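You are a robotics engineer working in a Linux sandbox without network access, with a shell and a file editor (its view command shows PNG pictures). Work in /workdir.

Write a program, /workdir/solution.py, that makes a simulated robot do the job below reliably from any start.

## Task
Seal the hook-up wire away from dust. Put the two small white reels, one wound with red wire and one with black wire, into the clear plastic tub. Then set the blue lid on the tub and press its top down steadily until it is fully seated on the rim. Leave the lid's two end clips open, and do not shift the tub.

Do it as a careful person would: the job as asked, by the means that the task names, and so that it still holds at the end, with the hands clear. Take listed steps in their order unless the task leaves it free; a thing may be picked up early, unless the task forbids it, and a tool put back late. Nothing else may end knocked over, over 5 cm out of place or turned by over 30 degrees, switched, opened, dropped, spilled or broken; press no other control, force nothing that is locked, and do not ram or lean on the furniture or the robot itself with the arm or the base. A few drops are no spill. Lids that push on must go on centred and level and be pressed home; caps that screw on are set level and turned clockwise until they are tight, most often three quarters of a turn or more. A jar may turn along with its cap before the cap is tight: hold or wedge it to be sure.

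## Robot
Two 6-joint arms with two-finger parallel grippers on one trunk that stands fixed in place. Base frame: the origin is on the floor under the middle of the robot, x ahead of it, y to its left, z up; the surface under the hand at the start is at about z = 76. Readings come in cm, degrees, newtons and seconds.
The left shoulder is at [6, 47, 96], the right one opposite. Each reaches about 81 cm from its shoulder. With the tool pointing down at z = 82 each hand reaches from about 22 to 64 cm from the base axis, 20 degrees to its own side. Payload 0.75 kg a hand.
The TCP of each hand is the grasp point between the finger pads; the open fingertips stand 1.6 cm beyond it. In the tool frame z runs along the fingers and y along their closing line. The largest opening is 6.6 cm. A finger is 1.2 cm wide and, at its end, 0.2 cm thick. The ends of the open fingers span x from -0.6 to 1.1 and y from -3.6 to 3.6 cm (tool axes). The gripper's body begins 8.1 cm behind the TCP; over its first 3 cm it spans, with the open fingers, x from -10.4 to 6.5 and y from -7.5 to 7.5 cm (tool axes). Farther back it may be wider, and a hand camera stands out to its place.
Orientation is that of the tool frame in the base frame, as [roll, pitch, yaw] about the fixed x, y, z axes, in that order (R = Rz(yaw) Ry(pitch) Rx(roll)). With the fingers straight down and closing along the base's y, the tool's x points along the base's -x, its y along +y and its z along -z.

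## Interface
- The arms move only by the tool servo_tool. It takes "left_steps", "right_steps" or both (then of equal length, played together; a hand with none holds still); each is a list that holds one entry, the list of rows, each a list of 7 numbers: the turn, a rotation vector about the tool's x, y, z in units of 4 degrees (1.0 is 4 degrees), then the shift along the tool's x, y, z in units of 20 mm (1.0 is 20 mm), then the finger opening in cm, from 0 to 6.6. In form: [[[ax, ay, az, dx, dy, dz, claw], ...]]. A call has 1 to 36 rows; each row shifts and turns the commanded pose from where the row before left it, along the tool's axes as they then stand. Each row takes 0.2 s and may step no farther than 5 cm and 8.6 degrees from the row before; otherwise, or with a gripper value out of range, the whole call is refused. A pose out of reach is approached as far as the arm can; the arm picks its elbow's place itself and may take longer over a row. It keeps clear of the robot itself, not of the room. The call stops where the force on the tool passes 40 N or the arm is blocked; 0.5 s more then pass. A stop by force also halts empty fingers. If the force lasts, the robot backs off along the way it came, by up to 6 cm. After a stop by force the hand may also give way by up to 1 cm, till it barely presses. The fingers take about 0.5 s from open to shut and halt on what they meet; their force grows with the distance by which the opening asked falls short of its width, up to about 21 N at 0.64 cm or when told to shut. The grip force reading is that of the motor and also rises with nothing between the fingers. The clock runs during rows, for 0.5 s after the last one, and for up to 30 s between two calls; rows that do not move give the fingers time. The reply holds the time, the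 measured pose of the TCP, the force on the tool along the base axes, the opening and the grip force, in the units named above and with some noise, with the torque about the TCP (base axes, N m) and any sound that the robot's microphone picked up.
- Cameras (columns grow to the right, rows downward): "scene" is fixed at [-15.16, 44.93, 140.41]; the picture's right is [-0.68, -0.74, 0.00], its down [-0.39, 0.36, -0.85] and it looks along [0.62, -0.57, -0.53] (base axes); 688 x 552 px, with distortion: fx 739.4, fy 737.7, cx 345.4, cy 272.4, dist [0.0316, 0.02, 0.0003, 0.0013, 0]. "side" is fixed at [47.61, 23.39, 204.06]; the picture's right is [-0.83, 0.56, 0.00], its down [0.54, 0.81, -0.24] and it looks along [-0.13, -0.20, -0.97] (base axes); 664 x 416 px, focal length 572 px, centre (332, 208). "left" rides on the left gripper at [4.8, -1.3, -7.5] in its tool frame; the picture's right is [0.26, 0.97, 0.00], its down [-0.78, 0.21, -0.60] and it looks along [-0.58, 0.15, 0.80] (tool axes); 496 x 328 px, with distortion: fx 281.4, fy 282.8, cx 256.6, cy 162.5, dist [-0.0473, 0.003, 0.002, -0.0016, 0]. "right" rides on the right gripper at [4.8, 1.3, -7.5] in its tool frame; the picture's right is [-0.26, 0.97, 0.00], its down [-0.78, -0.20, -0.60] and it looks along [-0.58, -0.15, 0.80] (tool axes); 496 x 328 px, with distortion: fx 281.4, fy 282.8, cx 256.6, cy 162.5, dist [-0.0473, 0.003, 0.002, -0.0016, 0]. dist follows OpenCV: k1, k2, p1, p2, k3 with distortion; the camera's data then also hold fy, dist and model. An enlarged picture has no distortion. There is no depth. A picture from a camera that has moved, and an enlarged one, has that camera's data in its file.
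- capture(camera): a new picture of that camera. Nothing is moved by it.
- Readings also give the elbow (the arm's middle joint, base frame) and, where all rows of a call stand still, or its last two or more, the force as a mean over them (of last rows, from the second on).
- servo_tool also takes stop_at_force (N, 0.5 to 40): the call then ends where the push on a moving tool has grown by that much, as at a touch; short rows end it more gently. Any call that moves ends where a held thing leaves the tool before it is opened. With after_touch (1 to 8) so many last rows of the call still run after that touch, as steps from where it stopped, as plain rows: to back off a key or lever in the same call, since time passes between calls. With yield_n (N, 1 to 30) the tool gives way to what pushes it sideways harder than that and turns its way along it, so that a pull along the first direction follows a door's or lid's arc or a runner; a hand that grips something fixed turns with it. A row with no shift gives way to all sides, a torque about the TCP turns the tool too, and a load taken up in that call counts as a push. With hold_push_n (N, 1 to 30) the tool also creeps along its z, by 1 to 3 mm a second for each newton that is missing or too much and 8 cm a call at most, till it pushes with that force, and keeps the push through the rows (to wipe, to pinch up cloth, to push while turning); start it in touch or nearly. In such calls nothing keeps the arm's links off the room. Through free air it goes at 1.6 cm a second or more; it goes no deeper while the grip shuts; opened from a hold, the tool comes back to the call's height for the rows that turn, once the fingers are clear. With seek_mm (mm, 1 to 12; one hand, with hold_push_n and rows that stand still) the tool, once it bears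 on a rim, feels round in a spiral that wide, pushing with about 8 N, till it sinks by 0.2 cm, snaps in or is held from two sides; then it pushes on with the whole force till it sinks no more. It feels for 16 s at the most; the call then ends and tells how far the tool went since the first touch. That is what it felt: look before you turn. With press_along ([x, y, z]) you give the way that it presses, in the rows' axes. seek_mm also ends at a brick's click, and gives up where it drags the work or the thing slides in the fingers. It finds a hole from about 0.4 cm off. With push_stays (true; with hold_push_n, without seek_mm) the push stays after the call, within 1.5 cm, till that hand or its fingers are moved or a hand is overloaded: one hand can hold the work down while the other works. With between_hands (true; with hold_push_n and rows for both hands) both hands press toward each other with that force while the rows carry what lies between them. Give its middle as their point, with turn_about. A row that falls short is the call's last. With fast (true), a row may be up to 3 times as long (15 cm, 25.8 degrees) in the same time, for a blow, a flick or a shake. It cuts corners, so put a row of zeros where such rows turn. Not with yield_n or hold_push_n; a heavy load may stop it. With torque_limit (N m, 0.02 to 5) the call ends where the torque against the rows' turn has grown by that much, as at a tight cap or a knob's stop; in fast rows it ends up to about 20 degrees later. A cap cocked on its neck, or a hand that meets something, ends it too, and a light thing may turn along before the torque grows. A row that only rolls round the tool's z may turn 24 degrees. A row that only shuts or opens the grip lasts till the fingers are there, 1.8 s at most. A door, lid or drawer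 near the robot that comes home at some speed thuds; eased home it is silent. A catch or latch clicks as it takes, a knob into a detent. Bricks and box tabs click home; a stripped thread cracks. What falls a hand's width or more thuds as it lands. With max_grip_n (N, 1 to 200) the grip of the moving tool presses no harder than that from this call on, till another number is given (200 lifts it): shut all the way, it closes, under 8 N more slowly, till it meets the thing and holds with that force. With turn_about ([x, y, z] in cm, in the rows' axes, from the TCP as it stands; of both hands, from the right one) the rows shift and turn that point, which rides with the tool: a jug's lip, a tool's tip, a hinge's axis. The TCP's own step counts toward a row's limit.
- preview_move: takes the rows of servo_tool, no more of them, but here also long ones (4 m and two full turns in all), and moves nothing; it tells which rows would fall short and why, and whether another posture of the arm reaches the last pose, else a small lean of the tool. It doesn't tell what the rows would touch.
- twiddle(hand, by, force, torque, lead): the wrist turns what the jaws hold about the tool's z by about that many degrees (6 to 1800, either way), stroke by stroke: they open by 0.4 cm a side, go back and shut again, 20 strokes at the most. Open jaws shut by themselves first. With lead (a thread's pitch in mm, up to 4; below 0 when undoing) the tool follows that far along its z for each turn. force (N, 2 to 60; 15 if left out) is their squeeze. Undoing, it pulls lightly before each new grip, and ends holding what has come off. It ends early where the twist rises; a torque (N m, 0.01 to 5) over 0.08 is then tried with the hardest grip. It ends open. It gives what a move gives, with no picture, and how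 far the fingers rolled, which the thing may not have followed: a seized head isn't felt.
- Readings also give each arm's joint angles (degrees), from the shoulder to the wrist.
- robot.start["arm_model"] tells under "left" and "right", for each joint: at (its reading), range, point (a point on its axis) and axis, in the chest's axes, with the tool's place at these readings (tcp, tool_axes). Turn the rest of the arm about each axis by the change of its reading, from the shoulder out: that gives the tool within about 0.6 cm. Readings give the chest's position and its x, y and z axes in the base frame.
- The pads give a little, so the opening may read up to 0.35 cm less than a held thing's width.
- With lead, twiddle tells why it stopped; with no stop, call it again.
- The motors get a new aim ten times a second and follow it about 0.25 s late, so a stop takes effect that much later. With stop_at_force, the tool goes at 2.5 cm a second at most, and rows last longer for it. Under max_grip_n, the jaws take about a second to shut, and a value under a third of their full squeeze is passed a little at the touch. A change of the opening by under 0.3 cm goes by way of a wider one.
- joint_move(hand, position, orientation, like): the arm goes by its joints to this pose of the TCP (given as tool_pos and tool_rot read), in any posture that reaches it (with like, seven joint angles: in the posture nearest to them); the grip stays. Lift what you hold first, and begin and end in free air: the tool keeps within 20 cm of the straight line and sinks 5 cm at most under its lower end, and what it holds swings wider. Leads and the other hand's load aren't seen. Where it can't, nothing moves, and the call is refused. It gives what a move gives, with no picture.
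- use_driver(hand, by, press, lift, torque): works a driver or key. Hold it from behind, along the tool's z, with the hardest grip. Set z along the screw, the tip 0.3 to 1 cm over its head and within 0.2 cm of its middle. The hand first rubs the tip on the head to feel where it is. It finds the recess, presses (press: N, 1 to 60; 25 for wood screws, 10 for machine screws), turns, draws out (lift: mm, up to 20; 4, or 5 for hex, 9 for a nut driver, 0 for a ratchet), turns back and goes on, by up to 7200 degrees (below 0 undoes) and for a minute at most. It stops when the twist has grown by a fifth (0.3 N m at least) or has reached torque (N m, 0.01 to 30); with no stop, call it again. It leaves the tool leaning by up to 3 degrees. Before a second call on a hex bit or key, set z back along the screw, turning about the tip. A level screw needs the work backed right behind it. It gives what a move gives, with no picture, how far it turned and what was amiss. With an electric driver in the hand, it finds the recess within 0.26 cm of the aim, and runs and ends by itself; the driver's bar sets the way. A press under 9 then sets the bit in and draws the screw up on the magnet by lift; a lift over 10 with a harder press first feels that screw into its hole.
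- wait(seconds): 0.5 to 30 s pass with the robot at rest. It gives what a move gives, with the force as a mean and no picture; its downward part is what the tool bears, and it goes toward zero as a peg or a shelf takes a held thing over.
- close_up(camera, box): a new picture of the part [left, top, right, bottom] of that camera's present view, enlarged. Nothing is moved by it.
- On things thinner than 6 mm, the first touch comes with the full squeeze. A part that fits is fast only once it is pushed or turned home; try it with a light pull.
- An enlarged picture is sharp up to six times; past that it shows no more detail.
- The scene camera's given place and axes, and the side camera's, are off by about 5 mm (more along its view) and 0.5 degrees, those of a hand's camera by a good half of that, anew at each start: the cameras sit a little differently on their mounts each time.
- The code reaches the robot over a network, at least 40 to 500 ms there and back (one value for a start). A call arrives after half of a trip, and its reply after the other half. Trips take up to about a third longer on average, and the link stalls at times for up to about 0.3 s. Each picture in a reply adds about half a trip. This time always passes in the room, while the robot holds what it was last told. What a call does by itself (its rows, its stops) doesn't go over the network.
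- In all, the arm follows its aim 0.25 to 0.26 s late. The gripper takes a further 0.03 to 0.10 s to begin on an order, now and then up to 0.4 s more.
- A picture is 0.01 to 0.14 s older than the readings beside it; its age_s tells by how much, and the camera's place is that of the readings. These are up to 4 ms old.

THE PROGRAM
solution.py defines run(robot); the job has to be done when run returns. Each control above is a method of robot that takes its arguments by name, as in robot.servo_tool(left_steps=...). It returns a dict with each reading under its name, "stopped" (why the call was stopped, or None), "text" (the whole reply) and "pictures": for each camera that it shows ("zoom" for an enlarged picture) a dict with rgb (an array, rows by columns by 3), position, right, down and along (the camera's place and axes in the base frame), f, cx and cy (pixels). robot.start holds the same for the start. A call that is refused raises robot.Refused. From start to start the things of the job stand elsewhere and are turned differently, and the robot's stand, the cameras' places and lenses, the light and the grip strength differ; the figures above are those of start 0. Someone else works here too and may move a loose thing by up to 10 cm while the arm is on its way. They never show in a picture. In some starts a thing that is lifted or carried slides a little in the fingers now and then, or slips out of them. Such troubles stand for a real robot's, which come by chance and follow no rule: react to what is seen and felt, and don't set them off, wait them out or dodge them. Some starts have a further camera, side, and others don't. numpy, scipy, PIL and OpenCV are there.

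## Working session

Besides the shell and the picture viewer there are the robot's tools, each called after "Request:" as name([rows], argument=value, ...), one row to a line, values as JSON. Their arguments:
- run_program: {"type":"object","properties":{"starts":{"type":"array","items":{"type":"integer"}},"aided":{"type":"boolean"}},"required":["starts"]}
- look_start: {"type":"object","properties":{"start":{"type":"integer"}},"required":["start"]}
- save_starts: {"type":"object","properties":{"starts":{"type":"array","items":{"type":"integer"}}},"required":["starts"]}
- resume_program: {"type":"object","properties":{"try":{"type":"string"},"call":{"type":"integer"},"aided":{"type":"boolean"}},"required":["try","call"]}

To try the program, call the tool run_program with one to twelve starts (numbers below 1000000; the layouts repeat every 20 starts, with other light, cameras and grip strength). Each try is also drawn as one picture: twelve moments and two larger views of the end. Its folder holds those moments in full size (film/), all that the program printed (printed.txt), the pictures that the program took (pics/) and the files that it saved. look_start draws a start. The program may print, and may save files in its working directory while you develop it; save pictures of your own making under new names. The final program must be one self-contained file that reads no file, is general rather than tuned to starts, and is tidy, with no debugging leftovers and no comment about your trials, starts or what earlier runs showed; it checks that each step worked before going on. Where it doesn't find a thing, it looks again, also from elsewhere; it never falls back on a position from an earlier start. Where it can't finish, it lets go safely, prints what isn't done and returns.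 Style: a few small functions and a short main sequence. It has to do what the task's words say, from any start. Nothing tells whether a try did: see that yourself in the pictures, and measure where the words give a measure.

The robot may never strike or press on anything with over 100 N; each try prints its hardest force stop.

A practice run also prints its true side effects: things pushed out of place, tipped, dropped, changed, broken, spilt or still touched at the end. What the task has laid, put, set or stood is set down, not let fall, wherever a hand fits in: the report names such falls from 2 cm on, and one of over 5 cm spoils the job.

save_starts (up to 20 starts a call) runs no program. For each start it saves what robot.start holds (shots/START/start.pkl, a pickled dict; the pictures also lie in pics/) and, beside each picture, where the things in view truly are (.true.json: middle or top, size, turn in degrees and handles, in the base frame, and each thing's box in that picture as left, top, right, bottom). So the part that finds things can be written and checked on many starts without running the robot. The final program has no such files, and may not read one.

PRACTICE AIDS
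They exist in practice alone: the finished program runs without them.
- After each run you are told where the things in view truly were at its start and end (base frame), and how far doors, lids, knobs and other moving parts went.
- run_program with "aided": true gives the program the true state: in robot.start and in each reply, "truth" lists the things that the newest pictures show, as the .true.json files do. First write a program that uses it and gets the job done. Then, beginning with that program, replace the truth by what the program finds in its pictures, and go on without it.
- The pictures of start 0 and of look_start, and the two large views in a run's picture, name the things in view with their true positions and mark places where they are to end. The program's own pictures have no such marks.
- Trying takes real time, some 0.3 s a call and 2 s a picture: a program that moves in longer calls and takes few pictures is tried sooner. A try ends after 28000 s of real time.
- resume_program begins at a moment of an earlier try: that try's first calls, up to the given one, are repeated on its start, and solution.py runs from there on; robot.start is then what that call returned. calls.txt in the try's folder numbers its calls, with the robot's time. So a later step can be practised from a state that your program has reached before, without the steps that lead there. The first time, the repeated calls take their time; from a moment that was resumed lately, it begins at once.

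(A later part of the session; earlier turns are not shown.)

View /workdir/pics/a.png

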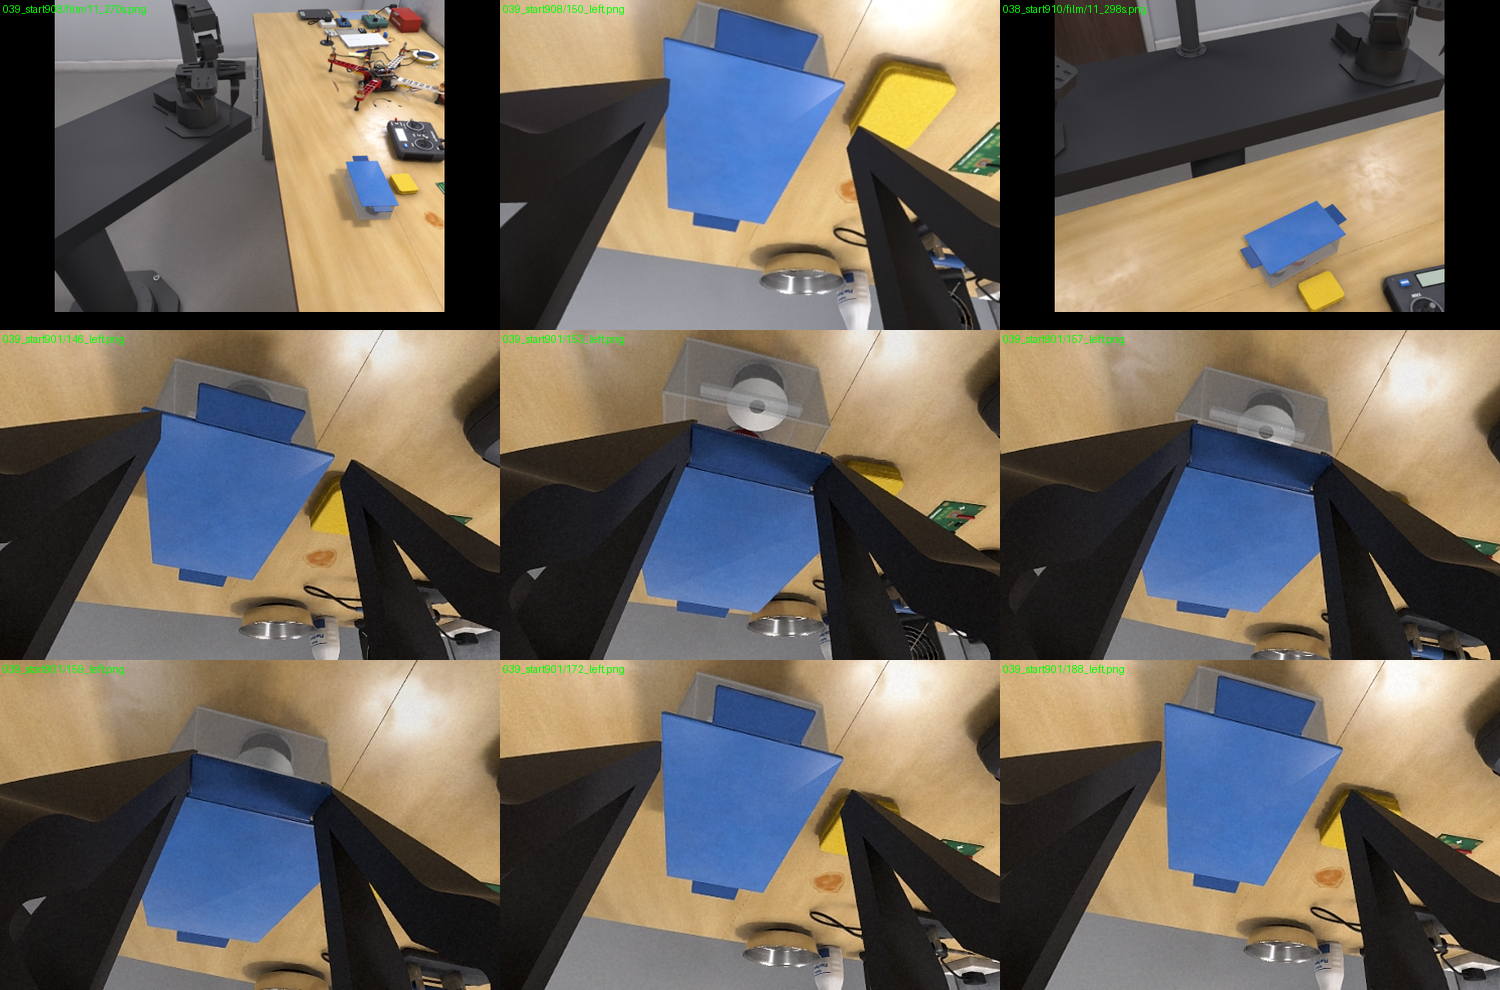

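Request:
run_program(starts=[4020,4021,4022,4023,4024,4025,4026,4027,4028,4029])

```text
start 4020: the program ran to its end; ended at 323 s after 149 calls; force stops 0; side effects: none; picture: runs/040_start4020/film.png
truly, at the start (base frame, cm): red wire reel middle [45.7, -16.0, 77.2], turned -177.0 degrees; spares tub middle [46.2, 3.7, 79.0], turned -75.0 degrees; black wire reel middle [47.9, 18.9, 77.2], turned -9.0 degrees; right lid clip middle [32.0, -4.5, 76.7], turned to 99.9 degrees (shut 0.0, open 100.0); left lid clip middle [32.0, 14.5, 76.7], turned to 99.9 degrees (shut 0.0, open 100.0); tub lid middle [32.0, 5.0, 76.3], turned -90.0 degrees; fourth propeller nut middle [55.5, 42.8, 86.9], turned -90.0 degrees; transmitter bind button middle [62.4, 15.7, 80.2], slid to -0.0 (shut 0.0, open 0.2); fourth motor middle [55.5, 42.8, 83.4], turned to 0.0 degrees (shut 0.0, open 360.0); red arming switch middle [63.6, 27.9, 81.4], turned to -22.0 degrees (shut -22.0, open 22.0); sponge middle [57.5, 2.5, 76.9]
truly, at the end (base frame, cm): red wire reel middle [46.3, 3.6, 77.4], turned -175.0 degrees; spares tub middle [46.4, 3.6, 79.0], turned -75.0 degrees; black wire reel middle [47.8, -1.1, 77.4], turned 87.0 degrees; fourth propeller nut middle [55.5, 42.8, 86.9], turned -90.0 degrees; fourth motor middle [55.5, 42.8, 83.4], turned to 0.0 degrees (shut 0.0, open 360.0); left lid clip middle [43.8, 12.8, 82.3], turned to 100.0 degrees (shut 0.0, open 100.0); red arming switch middle [63.6, 27.9, 81.4], turned to -22.0 degrees (shut -22.0, open 22.0); right lid clip middle [48.9, -5.5, 82.3], turned to 100.0 degrees (shut 0.0, open 100.0); tub lid middle [46.4, 3.6, 82.0], turned -75.0 degrees; steel parts dish middle [62.5, -34.0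, 78.1], turned -90.0 degrees
truly, parts that move: right lid clip turns from 0 (shut) to 100 (open) degrees: 99.9 at the start, 99.9 to 100 on the way, 100 at the end; left lid clip turns from 0 (shut) to 100 (open) degrees: 99.9 at the start, 98 to 100 on the way, 100 at the end; transmitter bind button slides from 0 (shut) to 2 (open) mm: -0 at the start, -0 to -0 on the way, -0 at the end; fourth motor turns from 0 (shut) to 360 (open) degrees: 0 at the start, 0 to 0 on the way, 0 at the end; red arming switch turns from -22 (shut) to 22 (open) degrees: -22 at the start, -22 to -22 on the way, -22 at the end; yaw stick turns from -26 (shut) to 26 (open) degrees: 0 at the start, 0 to 0 on the way, 0 at the end; flux remover spray trigger turns from 0 (shut) to 20 (open) degrees: -0 at the start, -0 to -0 on the way, -0 at the end; transmitter power switch turns from -22 (shut) to 22 (open) degrees: -22 at the start, -22 to -22 on the way, -22 at the end

start 4021: the program ran to its end; ended at 235 s after 117 calls; force stops 0; side effects: none; picture: runs/040_start4021/film.png
truly, at the start (base frame, cm): red wire reel middle [42.2, -11.8, 77.2], turned 175.0 degrees; spares tub middle [45.0, 0.0, 79.0], turned -90.0 degrees; black wire reel middle [33.8, 16.4, 77.2], turned 165.0 degrees; left lid clip middle [32.0, 9.5, 76.7], turned to 99.9 degrees (shut 0.0, open 100.0); right lid clip middle [32.0, -9.5, 76.7], turned to 99.9 degrees (shut 0.0, open 100.0); tub lid middle [32.0, 0.0, 76.3], turned -90.0 degrees; fourth propeller nut middle [55.5, 37.8, 86.9], turned -90.0 degrees; transmitter bind button middle [62.4, 10.7, 80.2], slid to -0.0 (shut 0.0, open 0.2); fourth motor middle [55.5, 37.8, 83.4], turned to 0.0 degrees (shut 0.0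, open 360.0); sponge middle [57.5, -2.5, 76.9]; red arming switch middle [63.6, 22.9, 81.4], turned to -22.0 degrees (shut -22.0, open 22.0); yaw stick middle [68.1, 10.9, 82.3], turned to 0.0 degrees (shut -26.0, open 26.0); transmitter power switch middle [68.3, 15.9, 81.4], turned to -22.0 degrees (shut -22.0, open 22.0); throttle stick middle [68.1, 21.0, 81.9], turned to -26.0 degrees (shut -26.0, open 26.0); radio transmitter middle [71.9, 15.4, 78.3], turned -98.0 degrees
truly, at the end (base frame, cm): red wire reel middle [45.8, 5.2, 77.4], turned 88.0 degrees; spares tub middle [44.9, 0.1, 79.0], turned -90.0 degrees; black wire reel middle [46.3, -1.3, 77.4], turned -119.0 degrees; fourth propeller nut middle [55.5, 37.8, 86.9], turned -90.0 degrees; fourth motor middle [55.5, 37.8, 83.4], turned to 0.0 degrees (shut 0.0, open 360.0); left lid clip middle [44.9, 9.6, 82.3], turned to 100.0 degrees (shut 0.0, open 100.0); right lid clip middle [45.0, -9.4, 82.3], turned to 100.0 degrees (shut 0.0, open 100.0); steel parts dish middle [62.5, -39.0, 78.1], turned -90.0 degrees; red arming switch middle [63.6, 22.9, 81.4], turned to -22.0 degrees (shut -22.0, open 22.0); tub lid middle [44.9, 0.1, 82.0], turned -90.0 degrees; radio module middle [61.9, 54.5, 84.4], turned -40.0 degrees
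truly, parts that move: left lid clip turns from 0 (shut) to 100 (open) degrees: 99.9 at the start, 99.9 to 100 on the way, 100 at the end; right lid clip turns from 0 (shut) to 100 (open) degrees: 99.9 at the start, 98 to 100 on the way, 100 at the end; transmitter bind button slides from 0 (shut) to 2 (open) mm: -0 at the start, -0 to -0 on the way, -0 at the end; fourth motor turns from 0 (shut) to 360 (open) degrees: 0 at the start, 0 to 0 on the way, 0 at the end; red arming switch turns from -22 (shut) to 22 (open) degrees: -22 at the start, -22 to -22 on the way, -22 at the end; yaw stick turns from -26 (shut) to 26 (open) degrees: 0 at the start, 0 to 0 on the way, 0 at the end; transmitter power switch turns from -22 (shut) to 22 (open) degrees: -22 at the start, -22 to -22 on the way, -22 at the end; throttle stick turns from -26 (shut) to 26 (open) degrees: -26 at the start, -26 to -26 on the way, -26 at the end

start 4022: the program ran to its end; ended at 254 s after 150 calls; force stops 0; side effects: none; picture: runs/040_start4022/film.png
truly, at the start (base frame, cm): red wire reel middle [45.7, -17.8, 77.2], turned -17.0 degrees; spares tub middle [46.5, 7.6, 79.0], turned -179.0 degrees; black wire reel middle [30.3, 19.8, 77.2], turned 77.0 degrees; right lid clip middle [32.0, -9.5, 76.7], turned to 99.9 degrees (shut 0.0, open 100.0); tub lid middle [32.0, 0.0, 76.3], turned -90.0 degrees; left lid clip middle [32.0, 9.5, 76.7], turned to 99.9 degrees (shut 0.0, open 100.0); sponge middle [57.5, -2.5, 76.9]; fourth propeller nut middle [55.5, 37.8, 86.9], turned -90.0 degrees; transmitter bind button middle [62.4, 10.7, 80.2], slid to -0.0 (shut 0.0, open 0.2); fourth motor middle [55.5, 37.8, 83.4], turned to 0.0 degrees (shut 0.0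, open 360.0); red arming switch middle [63.6, 22.9, 81.4], turned to -22.0 degrees (shut -22.0, open 22.0); yaw stick middle [68.1, 10.9, 82.3], turned to 0.0 degrees (shut -26.0, open 26.0); green power board middle [70.0, -5.0, 76.2], turned -84.0 degrees; throttle stick middle [68.1, 21.0, 81.9], turned to -26.0 degrees (shut -26.0, open 26.0); transmitter power switch middle [68.3, 15.9, 81.4], turned to -22.0 degrees (shut -22.0, open 22.0)
truly, at the end (base frame, cm): red wire reel middle [44.5, 8.2, 77.4], turned -131.0 degrees; spares tub middle [46.5, 7.7, 79.0], turned -178.0 degrees; black wire reel middle [51.0, 7.9, 77.4], turned 42.0 degrees; fourth propeller nut middle [55.5, 37.8, 86.9], turned -90.0 degrees; fourth motor middle [55.5, 37.8, 83.4], turned to 0.0 degrees (shut 0.0, open 360.0); left lid clip middle [37.0, 7.4, 82.3], turned to 100.0 degrees (shut 0.0, open 100.0); tub lid middle [46.5, 7.7, 82.0], turned 2.0 degrees; red arming switch middle [63.6, 22.9, 81.4], turned to -22.0 degrees (shut -22.0, open 22.0); steel parts dish middle [62.5, -39.0, 78.1], turned -90.0 degrees; radio module middle [61.9, 54.5, 84.4], turned -40.0 degrees; right lid clip middle [56.0, 8.1, 82.3], turned to 100.0 degrees (shut 0.0, open 100.0)
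truly, parts that move: right lid clip turns from 0 (shut) to 100 (open) degrees: 99.9 at the start, 99.9 to 100 on the way, 100 at the end; left lid clip turns from 0 (shut) to 100 (open) degrees: 99.9 at the start, 98 to 100 on the way, 100 at the end; transmitter bind button slides from 0 (shut) to 2 (open) mm: -0 at the start, -0 to -0 on the way, -0 at the end; fourth motor turns from 0 (shut) to 360 (open) degrees: 0 at the start, 0 to 0 on the way, 0 at the end; red arming switch turns from -22 (shut) to 22 (open) degrees: -22 at the start, -22 to -22 on the way, -22 at the end; yaw stick turns from -26 (shut) to 26 (open) degrees: 0 at the start, 0 to 0 on the way, 0 at the end; throttle stick turns from -26 (shut) to 26 (open) degrees: -26 at the start, -26 to -26 on the way, -26 at the end; transmitter power switch turns from -22 (shut) to 22 (open) degrees: -22 at the start, -22 to -22 on the way, -22 at the end

start 4023: the program ran to its end; ended at 275 s after 152 calls; force stops 0; side effects: none; picture: runs/040_start4023/film.png
truly, at the start (base frame, cm): red wire reel middle [35.2, -17.3, 77.2], turned 180.0 degrees; spares tub middle [46.1, 7.6, 79.0], turned 104.0 degrees; black wire reel middle [43.3, 20.2, 77.2], turned 82.0 degrees; right lid clip middle [32.0, -4.5, 76.7], turned to 99.9 degrees (shut 0.0, open 100.0); tub lid middle [32.0, 5.0, 76.3], turned -90.0 degrees; left lid clip middle [32.0, 14.5, 76.7], turned to 99.9 degrees (shut 0.0, open 100.0); sponge middle [57.5, 2.5, 76.9]; steel parts dish middle [62.5, -34.0, 78.1], turned -90.0 degrees; fourth propeller nut middle [55.5, 42.8, 86.9], turned -90.0 degrees
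truly, at the end (base frame, cm): red wire reel middle [46.1, 8.8, 77.4], turned -159.0 degrees; spares tub middle [46.2, 7.4, 79.0], turned 104.0 degrees; black wire reel middle [47.0, 2.2, 77.4], turned 168.0 degrees; left lid clip middle [43.8, 16.6, 82.3], turned to 100.0 degrees (shut 0.0, open 100.0); fourth propeller nut middle [55.5, 42.8, 86.9], turned -90.0 degrees; fourth motor middle [55.5, 42.8, 83.4], turned to 0.0 degrees (shut 0.0, open 360.0); tub lid middle [46.2, 7.4, 82.0], turned -76.0 degrees; red arming switch middle [63.6, 27.9, 81.4], turned to -22.0 degrees (shut -22.0, open 22.0); steel parts dish middle [62.5, -34.0, 78.1], turned -90.0 degrees
truly, parts that move: right lid clip turns from 0 (shut) to 100 (open) degrees: 99.9 at the start, 99.9 to 100 on the way, 100 at the end; left lid clip turns from 0 (shut) to 100 (open) degrees: 99.9 at the start, 98 to 100 on the way, 100 at the end; fourth motor turns from 0 (shut) to 360 (open) degrees: 0 at the start, 0 to 0 on the way, 0 at the end; transmitter bind button slides from 0 (shut) to 2 (open) mm: -0 at the start, -0 to -0 on the way, -0 at the end; yaw stick turns from -26 (shut) to 26 (open) degrees: 0 at the start, 0 to 0 on the way, 0 at the end; throttle stick turns from -26 (shut) to 26 (open) degrees: -26 at the start, -26 to -26 on the way, -26 at the end; transmitter power switch turns from -22 (shut) to 22 (open) degrees: -22 at the start, -22 to -22 on the way, -22 at the end; flux remover spray trigger turns from 0 (shut) to 20 (open) degrees: -0 at the start, -0 to -0 on the way, -0 at the end

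start 4024: the program ran to its end; ended at 234 s after 129 calls; force stops 0; side effects: none; picture: runs/040_start4024/film.png
truly, at the start (base frame, cm): red wire reel middle [42.9, -17.4, 77.2], turned 91.0 degrees; spares tub middle [47.3, -3.2, 79.0], turned -83.0 degrees; black wire reel middle [37.5, 10.2, 77.2], turned 65.0 degrees; left lid clip middle [32.0, 4.5, 76.7], turned to 99.9 degrees (shut 0.0, open 100.0); tub lid middle [32.0, -5.0, 76.3], turned -90.0 degrees; fourth propeller nut middle [55.5, 32.8, 86.9], turned -90.0 degrees; right lid clip middle [32.0, -14.5, 76.7], turned to 99.9 degrees (shut 0.0, open 100.0); fourth motor middle [55.5, 32.8, 83.4], turned to 0.0 degrees (shut 0.0, open 360.0); red arming switch middle [63.6, 17.9, 81.4], turned to -22.0 degrees (shut -22.0, open 22.0); transmitter bind button middle [62.4, 5.7, 80.2], slid to -0.0 (shut 0.0, open 0.2); throttle stick middle [68.1, 16.0, 81.9], turned to -26.0 degrees (shut -26.0, open 26.0); yaw stick middle [68.1, 5.9, 82.3], turned to 0.0 degrees (shut -26.0, open 26.0); transmitter power switch middle [68.3, 10.9, 81.4], turned to -22.0 degrees (shut -22.0, open 22.0); sponge middle [57.5, -7.5, 76.9]
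truly, at the end (base frame, cm): red wire reel middle [48.8, -3.3, 77.4], turned 31.0 degrees; spares tub middle [47.5, -3.3, 79.0], turned -83.0 degrees; black wire reel middle [47.7, 2.1, 77.4], turned 26.0 degrees; fourth propeller nut middle [55.5, 32.8, 86.9], turned -90.0 degrees; fourth motor middle [55.5, 32.8, 83.4], turned to 0.0 degrees (shut 0.0, open 360.0); right lid clip middle [48.7, -12.7, 82.3], turned to 100.0 degrees (shut 0.0, open 100.0); left lid clip middle [46.3, 6.1, 82.3], turned to 100.0 degrees (shut 0.0, open 100.0); radio module middle [61.9, 49.5, 84.4], turned -40.0 degrees; steel washer middle [60.5, -43.4, 77.5], turned -90.0 degrees; third motor middle [52.8, 64.5, 83.4], turned to 0.0 degrees (shut 0.0, open 360.0); tub lid middle [47.5, -3.3, 82.0], turned -83.0 degrees; steel washer middle [61.7, -46.4, 77.5], turned -90.0 degrees; steel parts dish middle [62.5, -44.0, 78.1], turned -90.0 degrees
truly, parts that move: left lid clip turns from 0 (shut) to 100 (open) degrees: 99.9 at the start, 98 to 100 on the way, 100 at the end; right lid clip turns from 0 (shut) to 100 (open) degrees: 99.9 at the start, 99.9 to 100 on the way, 100 at the end; fourth motor turns from 0 (shut) to 360 (open) degrees: 0 at the start, 0 to 0 on the way, 0 at the end; red arming switch turns from -22 (shut) to 22 (open) degrees: -22 at the start, -22 to -22 on the way, -22 at the end; transmitter bind button slides from 0 (shut) to 2 (open) mm: -0 at the start, -0 to -0 on the way, -0 at the end; throttle stick turns from -26 (shut) to 26 (open) degrees: -26 at the start, -26 to -26 on the way, -26 at the end; yaw stick turns from -26 (shut) to 26 (open) degrees: 0 at the start, 0 to 0 on the way, 0 at the end; transmitter power switch turns from -22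 (shut) to 22 (open) degrees: -22 at the start, -22 to -22 on the way, -22 at the end

start 4025: the program ran to its end; ended at 232 s after 124 calls; force stops 0; side effects: none; picture: runs/040_start4025/film.png
truly, at the start (base frame, cm): red wire reel middle [35.5, -8.2, 77.2], turned 123.0 degrees; spares tub middle [46.3, 3.8, 79.0], turned -89.0 degrees; black wire reel middle [37.8, 18.3, 77.2], turned -17.0 degrees; left lid clip middle [32.0, 14.5, 76.7], turned to 99.9 degrees (shut 0.0, open 100.0); tub lid middle [32.0, 5.0, 76.3], turned -90.0 degrees; right lid clip middle [32.0, -4.5, 76.7], turned to 99.9 degrees (shut 0.0, open 100.0); transmitter bind button middle [62.4, 15.7, 80.2], slid to -0.0 (shut 0.0, open 0.2); sponge middle [57.5, 2.5, 76.9]; fourth propeller nut middle [55.5, 42.8, 86.9], turned -90.0 degrees; red arming switch middle [63.6, 27.9, 81.4], turned to -22.0 degrees (shut -22.0, open 22.0); fourth motor middle [55.5, 42.8, 83.4], turned to 0.0 degrees (shut 0.0, open 360.0); yaw stick middle [68.1, 15.9, 82.3], turned to 0.0 degrees (shut -26.0, open 26.0); transmitter power switch middle [68.3, 20.9, 81.4], turned to -22.0 degrees (shut -22.0, open 22.0); throttle stick middle [68.1, 26.0, 81.9], turned to -26.0 degrees (shut -26.0, open 26.0); radio transmitter middle [71.9, 20.4, 78.3], turned -98.0 degrees
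truly, at the end (base frame, cm): red wire reel middle [47.2, 4.5, 77.4], turned -175.0 degrees; spares tub middle [46.3, 3.8, 79.0], turned -88.0 degrees; black wire reel middle [48.4, -1.0, 77.4], turned 30.0 degrees; fourth propeller nut middle [55.5, 42.8, 86.9], turned -90.0 degrees; fourth motor middle [55.5, 42.8, 83.4], turned to 0.0 degrees (shut 0.0, open 360.0); left lid clip middle [45.9, 13.3, 82.3], turned to 100.0 degrees (shut 0.0, open 100.0); right lid clip middle [46.6, -5.7, 82.3], turned to 100.0 degrees (shut 0.0, open 100.0); tub lid middle [46.3, 3.8, 81.9], turned -88.0 degrees; steel parts dish middle [62.5, -34.0, 78.1], turned -90.0 degrees
truly, parts that move: left lid clip turns from 0 (shut) to 100 (open) degrees: 99.9 at the start, 98 to 100 on the way, 100 at the end; right lid clip turns from 0 (shut) to 100 (open) degrees: 99.9 at the start, 99.9 to 100 on the way, 100 at the end; transmitter bind button slides from 0 (shut) to 2 (open) mm: -0 at the start, -0 to -0 on the way, -0 at the end; red arming switch turns from -22 (shut) to 22 (open) degrees: -22 at the start, -22 to -22 on the way, -22 at the end; fourth motor turns from 0 (shut) to 360 (open) degrees: 0 at the start, 0 to 0 on the way, 0 at the end; yaw stick turns from -26 (shut) to 26 (open) degrees: 0 at the start, 0 to 0 on the way, 0 at the end; transmitter power switch turns from -22 (shut) to 22 (open) degrees: -22 at the start, -22 to -22 on the way, -22 at the end; throttle stick turns from -26 (shut) to 26 (open) degrees: -26 at the start, -26 to -26 on the way, -26 at the end

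start 4026: the program ran to its end; ended at 255 s after 147 calls; force stops 0; side effects: none; picture: runs/040_start4026/film.png
truly, at the start (base frame, cm): red wire reel middle [45.5, -14.7, 77.2], turned 141.0 degrees; spares tub middle [45.0, 5.0, 79.0], turned -90.0 degrees; black wire reel middle [36.0, 20.4, 77.2], turned 90.0 degrees; left lid clip middle [32.0, 14.5, 76.7], turned to 99.9 degrees (shut 0.0, open 100.0); tub lid middle [32.0, 5.0, 76.3], turned -90.0 degrees; right lid clip middle [32.0, -4.5, 76.7], turned to 99.9 degrees (shut 0.0, open 100.0); transmitter bind button middle [62.4, 15.7, 80.2], slid to -0.0 (shut 0.0, open 0.2); fourth propeller nut middle [55.5, 42.8, 86.9], turned -90.0 degrees; sponge middle [57.5, 2.5, 76.9]; red arming switch middle [63.6, 27.9, 81.4], turned to -22.0 degrees (shut -22.0, open 22.0); fourth motor middle [55.5, 42.8, 83.4], turned to 0.0 degrees (shut 0.0, open 360.0); yaw stick middle [68.1, 15.9, 82.3], turned to 0.0 degrees (shut -26.0, open 26.0)
truly, at the end (base frame, cm): red wire reel middle [45.4, -0.2, 77.4], turned 161.0 degrees; spares tub middle [44.8, 4.9, 79.0], turned -90.0 degrees; black wire reel middle [45.9, 6.5, 77.4], turned 180.0 degrees; fourth propeller nut middle [55.5, 42.8, 86.9], turned -90.0 degrees; fourth motor middle [55.5, 42.8, 83.4], turned to 0.0 degrees (shut 0.0, open 360.0); left lid clip middle [44.8, 14.3, 82.3], turned to 100.0 degrees (shut 0.0, open 100.0); tub lid middle [44.8, 4.8, 81.9], turned -90.0 degrees; right lid clip middle [44.7, -4.7, 82.3], turned to 100.0 degrees (shut 0.0, open 100.0); steel parts dish middle [62.5, -34.0, 78.1], turned -90.0 degrees
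truly, parts that move: left lid clip turns from 0 (shut) to 100 (open) degrees: 99.9 at the start, 98.1 to 100 on the way, 100 at the end; right lid clip turns from 0 (shut) to 100 (open) degrees: 99.9 at the start, 99.9 to 100 on the way, 100 at the end; transmitter bind button slides from 0 (shut) to 2 (open) mm: -0 at the start, -0 to -0 on the way, -0 at the end; red arming switch turns from -22 (shut) to 22 (open) degrees: -22 at the start, -22 to -22 on the way, -22 at the end; fourth motor turns from 0 (shut) to 360 (open) degrees: 0 at the start, 0 to 0 on the way, 0 at the end; yaw stick turns from -26 (shut) to 26 (open) degrees: 0 at the start, 0 to 0 on the way, 0 at the end; transmitter power switch turns from -22 (shut) to 22 (open) degrees: -22 at the start, -22 to -22 on the way, -22 at the end; throttle stick turns from -26 (shut) to 26 (open) degrees: -26 at the start, -26 to -26 on the way, -26 at the end

start 4027: the program ran to its end; ended at 213 s after 120 calls; force stops 0; side effects: none; picture: runs/040_start4027/film.png
truly, at the start (base frame, cm): red wire reel middle [46.0, -14.4, 77.2], turned -90.0 degrees; spares tub middle [47.8, 3.6, 79.0], turned 87.0 degrees; black wire reel middle [42.1, 17.0, 77.2], turned -91.0 degrees; left lid clip middle [32.0, 14.5, 76.7], turned to 99.9 degrees (shut 0.0, open 100.0); right lid clip middle [32.0, -4.5, 76.7], turned to 99.9 degrees (shut 0.0, open 100.0); tub lid middle [32.0, 5.0, 76.3], turned -90.0 degrees; sponge middle [57.5, 2.5, 76.9]; transmitter bind button middle [62.4, 15.7, 80.2], slid to -0.0 (shut 0.0, open 0.2); red arming switch middle [63.6, 27.9, 81.4], turned to -22.0 degrees (shut -22.0, open 22.0); fourth propeller nut middle [55.5, 42.8, 86.9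], turned -90.0 degrees; yaw stick middle [68.1, 15.9, 82.3], turned to 0.0 degrees (shut -26.0, open 26.0); fourth motor middle [55.5, 42.8, 83.4], turned to 0.0 degrees (shut 0.0, open 360.0); transmitter power switch middle [68.3, 21.0, 81.4], turned to -22.0 degrees (shut -22.0, open 22.0); throttle stick middle [68.1, 26.0, 81.9], turned to -26.0 degrees (shut -26.0, open 26.0); radio transmitter middle [71.9, 20.5, 78.3], turned -98.0 degrees; steel parts dish middle [62.5, -34.0, 78.1], turned -90.0 degrees
truly, at the end (base frame, cm): red wire reel middle [50.0, 5.9, 77.4], turned -155.0 degrees; spares tub middle [47.9, 3.6, 79.0], turned 88.0 degrees; black wire reel middle [49.5, -0.8, 77.4], turned -37.0 degrees; fourth propeller nut middle [55.5, 42.8, 86.9], turned -90.0 degrees; fourth motor middle [55.5, 42.8, 83.4], turned to 0.0 degrees (shut 0.0, open 360.0); left lid clip middle [48.3, 13.0, 82.3], turned to 100.0 degrees (shut 0.0, open 100.0); right lid clip middle [47.5, -5.9, 82.3], turned to 100.0 degrees (shut 0.0, open 100.0); red arming switch middle [63.6, 27.9, 81.4], turned to -22.0 degrees (shut -22.0, open 22.0); steel parts dish middle [62.5, -34.0, 78.1], turned -90.0 degrees; tub lid middle [47.9, 3.6, 82.0], turned -93.0 degrees
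truly, parts that move: left lid clip turns from 0 (shut) to 100 (open) degrees: 99.9 at the start, 98 to 100 on the way, 100 at the end; right lid clip turns from 0 (shut) to 100 (open) degrees: 99.9 at the start, 99.9 to 100 on the way, 100 at the end; transmitter bind button slides from 0 (shut) to 2 (open) mm: -0 at the start, -0 to -0 on the way, -0 at the end; red arming switch turns from -22 (shut) to 22 (open) degrees: -22 at the start, -22 to -22 on the way, -22 at the end; yaw stick turns from -26 (shut) to 26 (open) degrees: 0 at the start, 0 to 0 on the way, 0 at the end; fourth motor turns from 0 (shut) to 360 (open) degrees: 0 at the start, 0 to 0 on the way, 0 at the end; transmitter power switch turns from -22 (shut) to 22 (open) degrees: -22 at the start, -22 to -22 on the way, -22 at the end; throttle stick turns from -26 (shut) to 26 (open) degrees: -26 at the start, -26 to -26 on the way, -26 at the end

start 4028: the program ran to its end; ended at 282 s after 122 calls; force stops 0; side effects: none; picture: runs/040_start4028/film.png
truly, at the start (base frame, cm): red wire reel middle [68.3, 44.4, 77.2], turned -48.0 degrees; spares tub middle [61.3, 59.5, 79.0], turned 134.0 degrees; black wire reel middle [45.3, 76.2, 77.2], turned 83.0 degrees; tub lid middle [47.4, 54.4, 76.3], turned -45.0 degrees; right lid clip middle [54.1, 47.7, 76.7], turned to 99.9 degrees (shut 0.0, open 100.0); left lid clip middle [40.7, 61.2, 76.7], turned to 99.9 degrees (shut 0.0, open 100.0)
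truly, at the end (base frame, cm): red wire reel middle [61.3, 60.0, 77.4], turned -29.0 degrees; spares tub middle [61.4, 59.3, 79.0], turned 134.0 degrees; black wire reel middle [66.0, 56.3, 77.4], turned 86.0 degrees
truly, parts that move: right lid clip turns from 0 (shut) to 100 (open) degrees: 99.9 at the start, 99.9 to 100 on the way, 100 at the end; left lid clip turns from 0 (shut) to 100 (open) degrees: 99.9 at the start, 98 to 100 on the way, 100 at the end; transmitter bind button slides from 0 (shut) to 2 (open) mm: -0 at the start, -0 to -0 on the way, -0 at the end; yaw stick turns from -26 (shut) to 26 (open) degrees: 0 at the start, 0 to 0 on the way, 0 at the end; throttle stick turns from -26 (shut) to 26 (open) degrees: -26 at the start, -26 to -26 on the way, -26 at the end; fourth motor turns from 0 (shut) to 360 (open) degrees: 0 at the start, 0 to 0 on the way, 0 at the end; red arming switch turns from -22 (shut) to 22 (open) degrees: -22 at the start, -22 to -22 on the way, -22 at the end; transmitter power switch turns from -22 (shut) to 22 (open) degrees: -22 at the start, -22 to -22 on the way, -22 at the end

start 4029: the program ran to its end; ended at 257 s after 125 calls; force stops 0; side effects: none; picture: runs/040_start4029/film.png
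truly, at the start (base frame, cm): red wire reel middle [38.8, -12.6, 77.2], turned -132.0 degrees; spares tub middle [45.8, 5.7, 79.0], turned -92.0 degrees; black wire reel middle [39.9, 19.7, 77.2], turned 47.0 degrees; right lid clip middle [32.0, -4.5, 76.7], turned to 99.9 degrees (shut 0.0, open 100.0); left lid clip middle [32.0, 14.5, 76.7], turned to 99.9 degrees (shut 0.0, open 100.0); tub lid middle [32.0, 5.0, 76.3], turned -90.0 degrees; fourth propeller nut middle [55.5, 42.8, 86.9], turned -90.0 degrees; transmitter bind button middle [62.4, 15.7, 80.2], slid to -0.0 (shut 0.0, open 0.2); sponge middle [57.5, 2.5, 76.9]; fourth motor middle [55.5, 42.8, 83.4], turned to 0.0 degrees (shut 0.0, open 360.0); red arming switch middle [63.6, 27.9, 81.4], turned to -22.0 degrees (shut -22.0, open 22.0)
truly, at the end (base frame, cm): red wire reel middle [44.6, 0.3, 77.4], turned -88.0 degrees; spares tub middle [46.0, 5.6, 79.0], turned -92.0 degrees; black wire reel middle [47.5, 6.6, 77.4], turned 104.0 degrees; fourth propeller nut middle [55.5, 42.8, 86.9], turned -90.0 degrees; left lid clip middle [46.4, 15.1, 82.3], turned to 100.0 degrees (shut 0.0, open 100.0); fourth motor middle [55.5, 42.8, 83.4], turned to 0.0 degrees (shut 0.0, open 360.0); tub lid middle [46.0, 5.6, 82.0], turned -92.0 degrees; right lid clip middle [45.6, -3.9, 82.3], turned to 100.0 degrees (shut 0.0, open 100.0); red arming switch middle [63.6, 27.9, 81.4], turned to -22.0 degrees (shut -22.0, open 22.0); steel parts dish middle [62.5, -34.0, 78.1], turned -90.0 degrees
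truly, parts that move: right lid clip turns from 0 (shut) to 100 (open) degrees: 99.9 at the start, 99.9 to 100 on the way, 100 at the end; left lid clip turns from 0 (shut) to 100 (open) degrees: 99.9 at the start, 98 to 100 on the way, 100 at the end; transmitter bind button slides from 0 (shut) to 2 (open) mm: -0 at the start, -0 to -0 on the way, -0 at the end; fourth motor turns from 0 (shut) to 360 (open) degrees: 0 at the start, 0 to 0 on the way, 0 at the end; red arming switch turns from -22 (shut) to 22 (open) degrees: -22 at the start, -22 to -22 on the way, -22 at the end; yaw stick turns from -26 (shut) to 26 (open) degrees: 0 at the start, 0 to 0 on the way, 0 at the end; transmitter power switch turns from -22 (shut) to 22 (open) degrees: -22 at the start, -22 to -22 on the way, -22 at the end; throttle stick turns from -26 (shut) to 26 (open) degrees: -26 at the start, -26 to -26 on the way, -26 at the end
```

```bash
cd /workdir && cmp solution.py exp/sol_v5.py && wc solution.py && ls runs | tail -12
```

```text
  869  4971 38475 solution.py
039_start908
039_start909
040_start4020
040_start4021
040_start4022
040_start4023
040_start4024
040_start4025
040_start4026
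040_start4027
040_start4028
040_start4029
```

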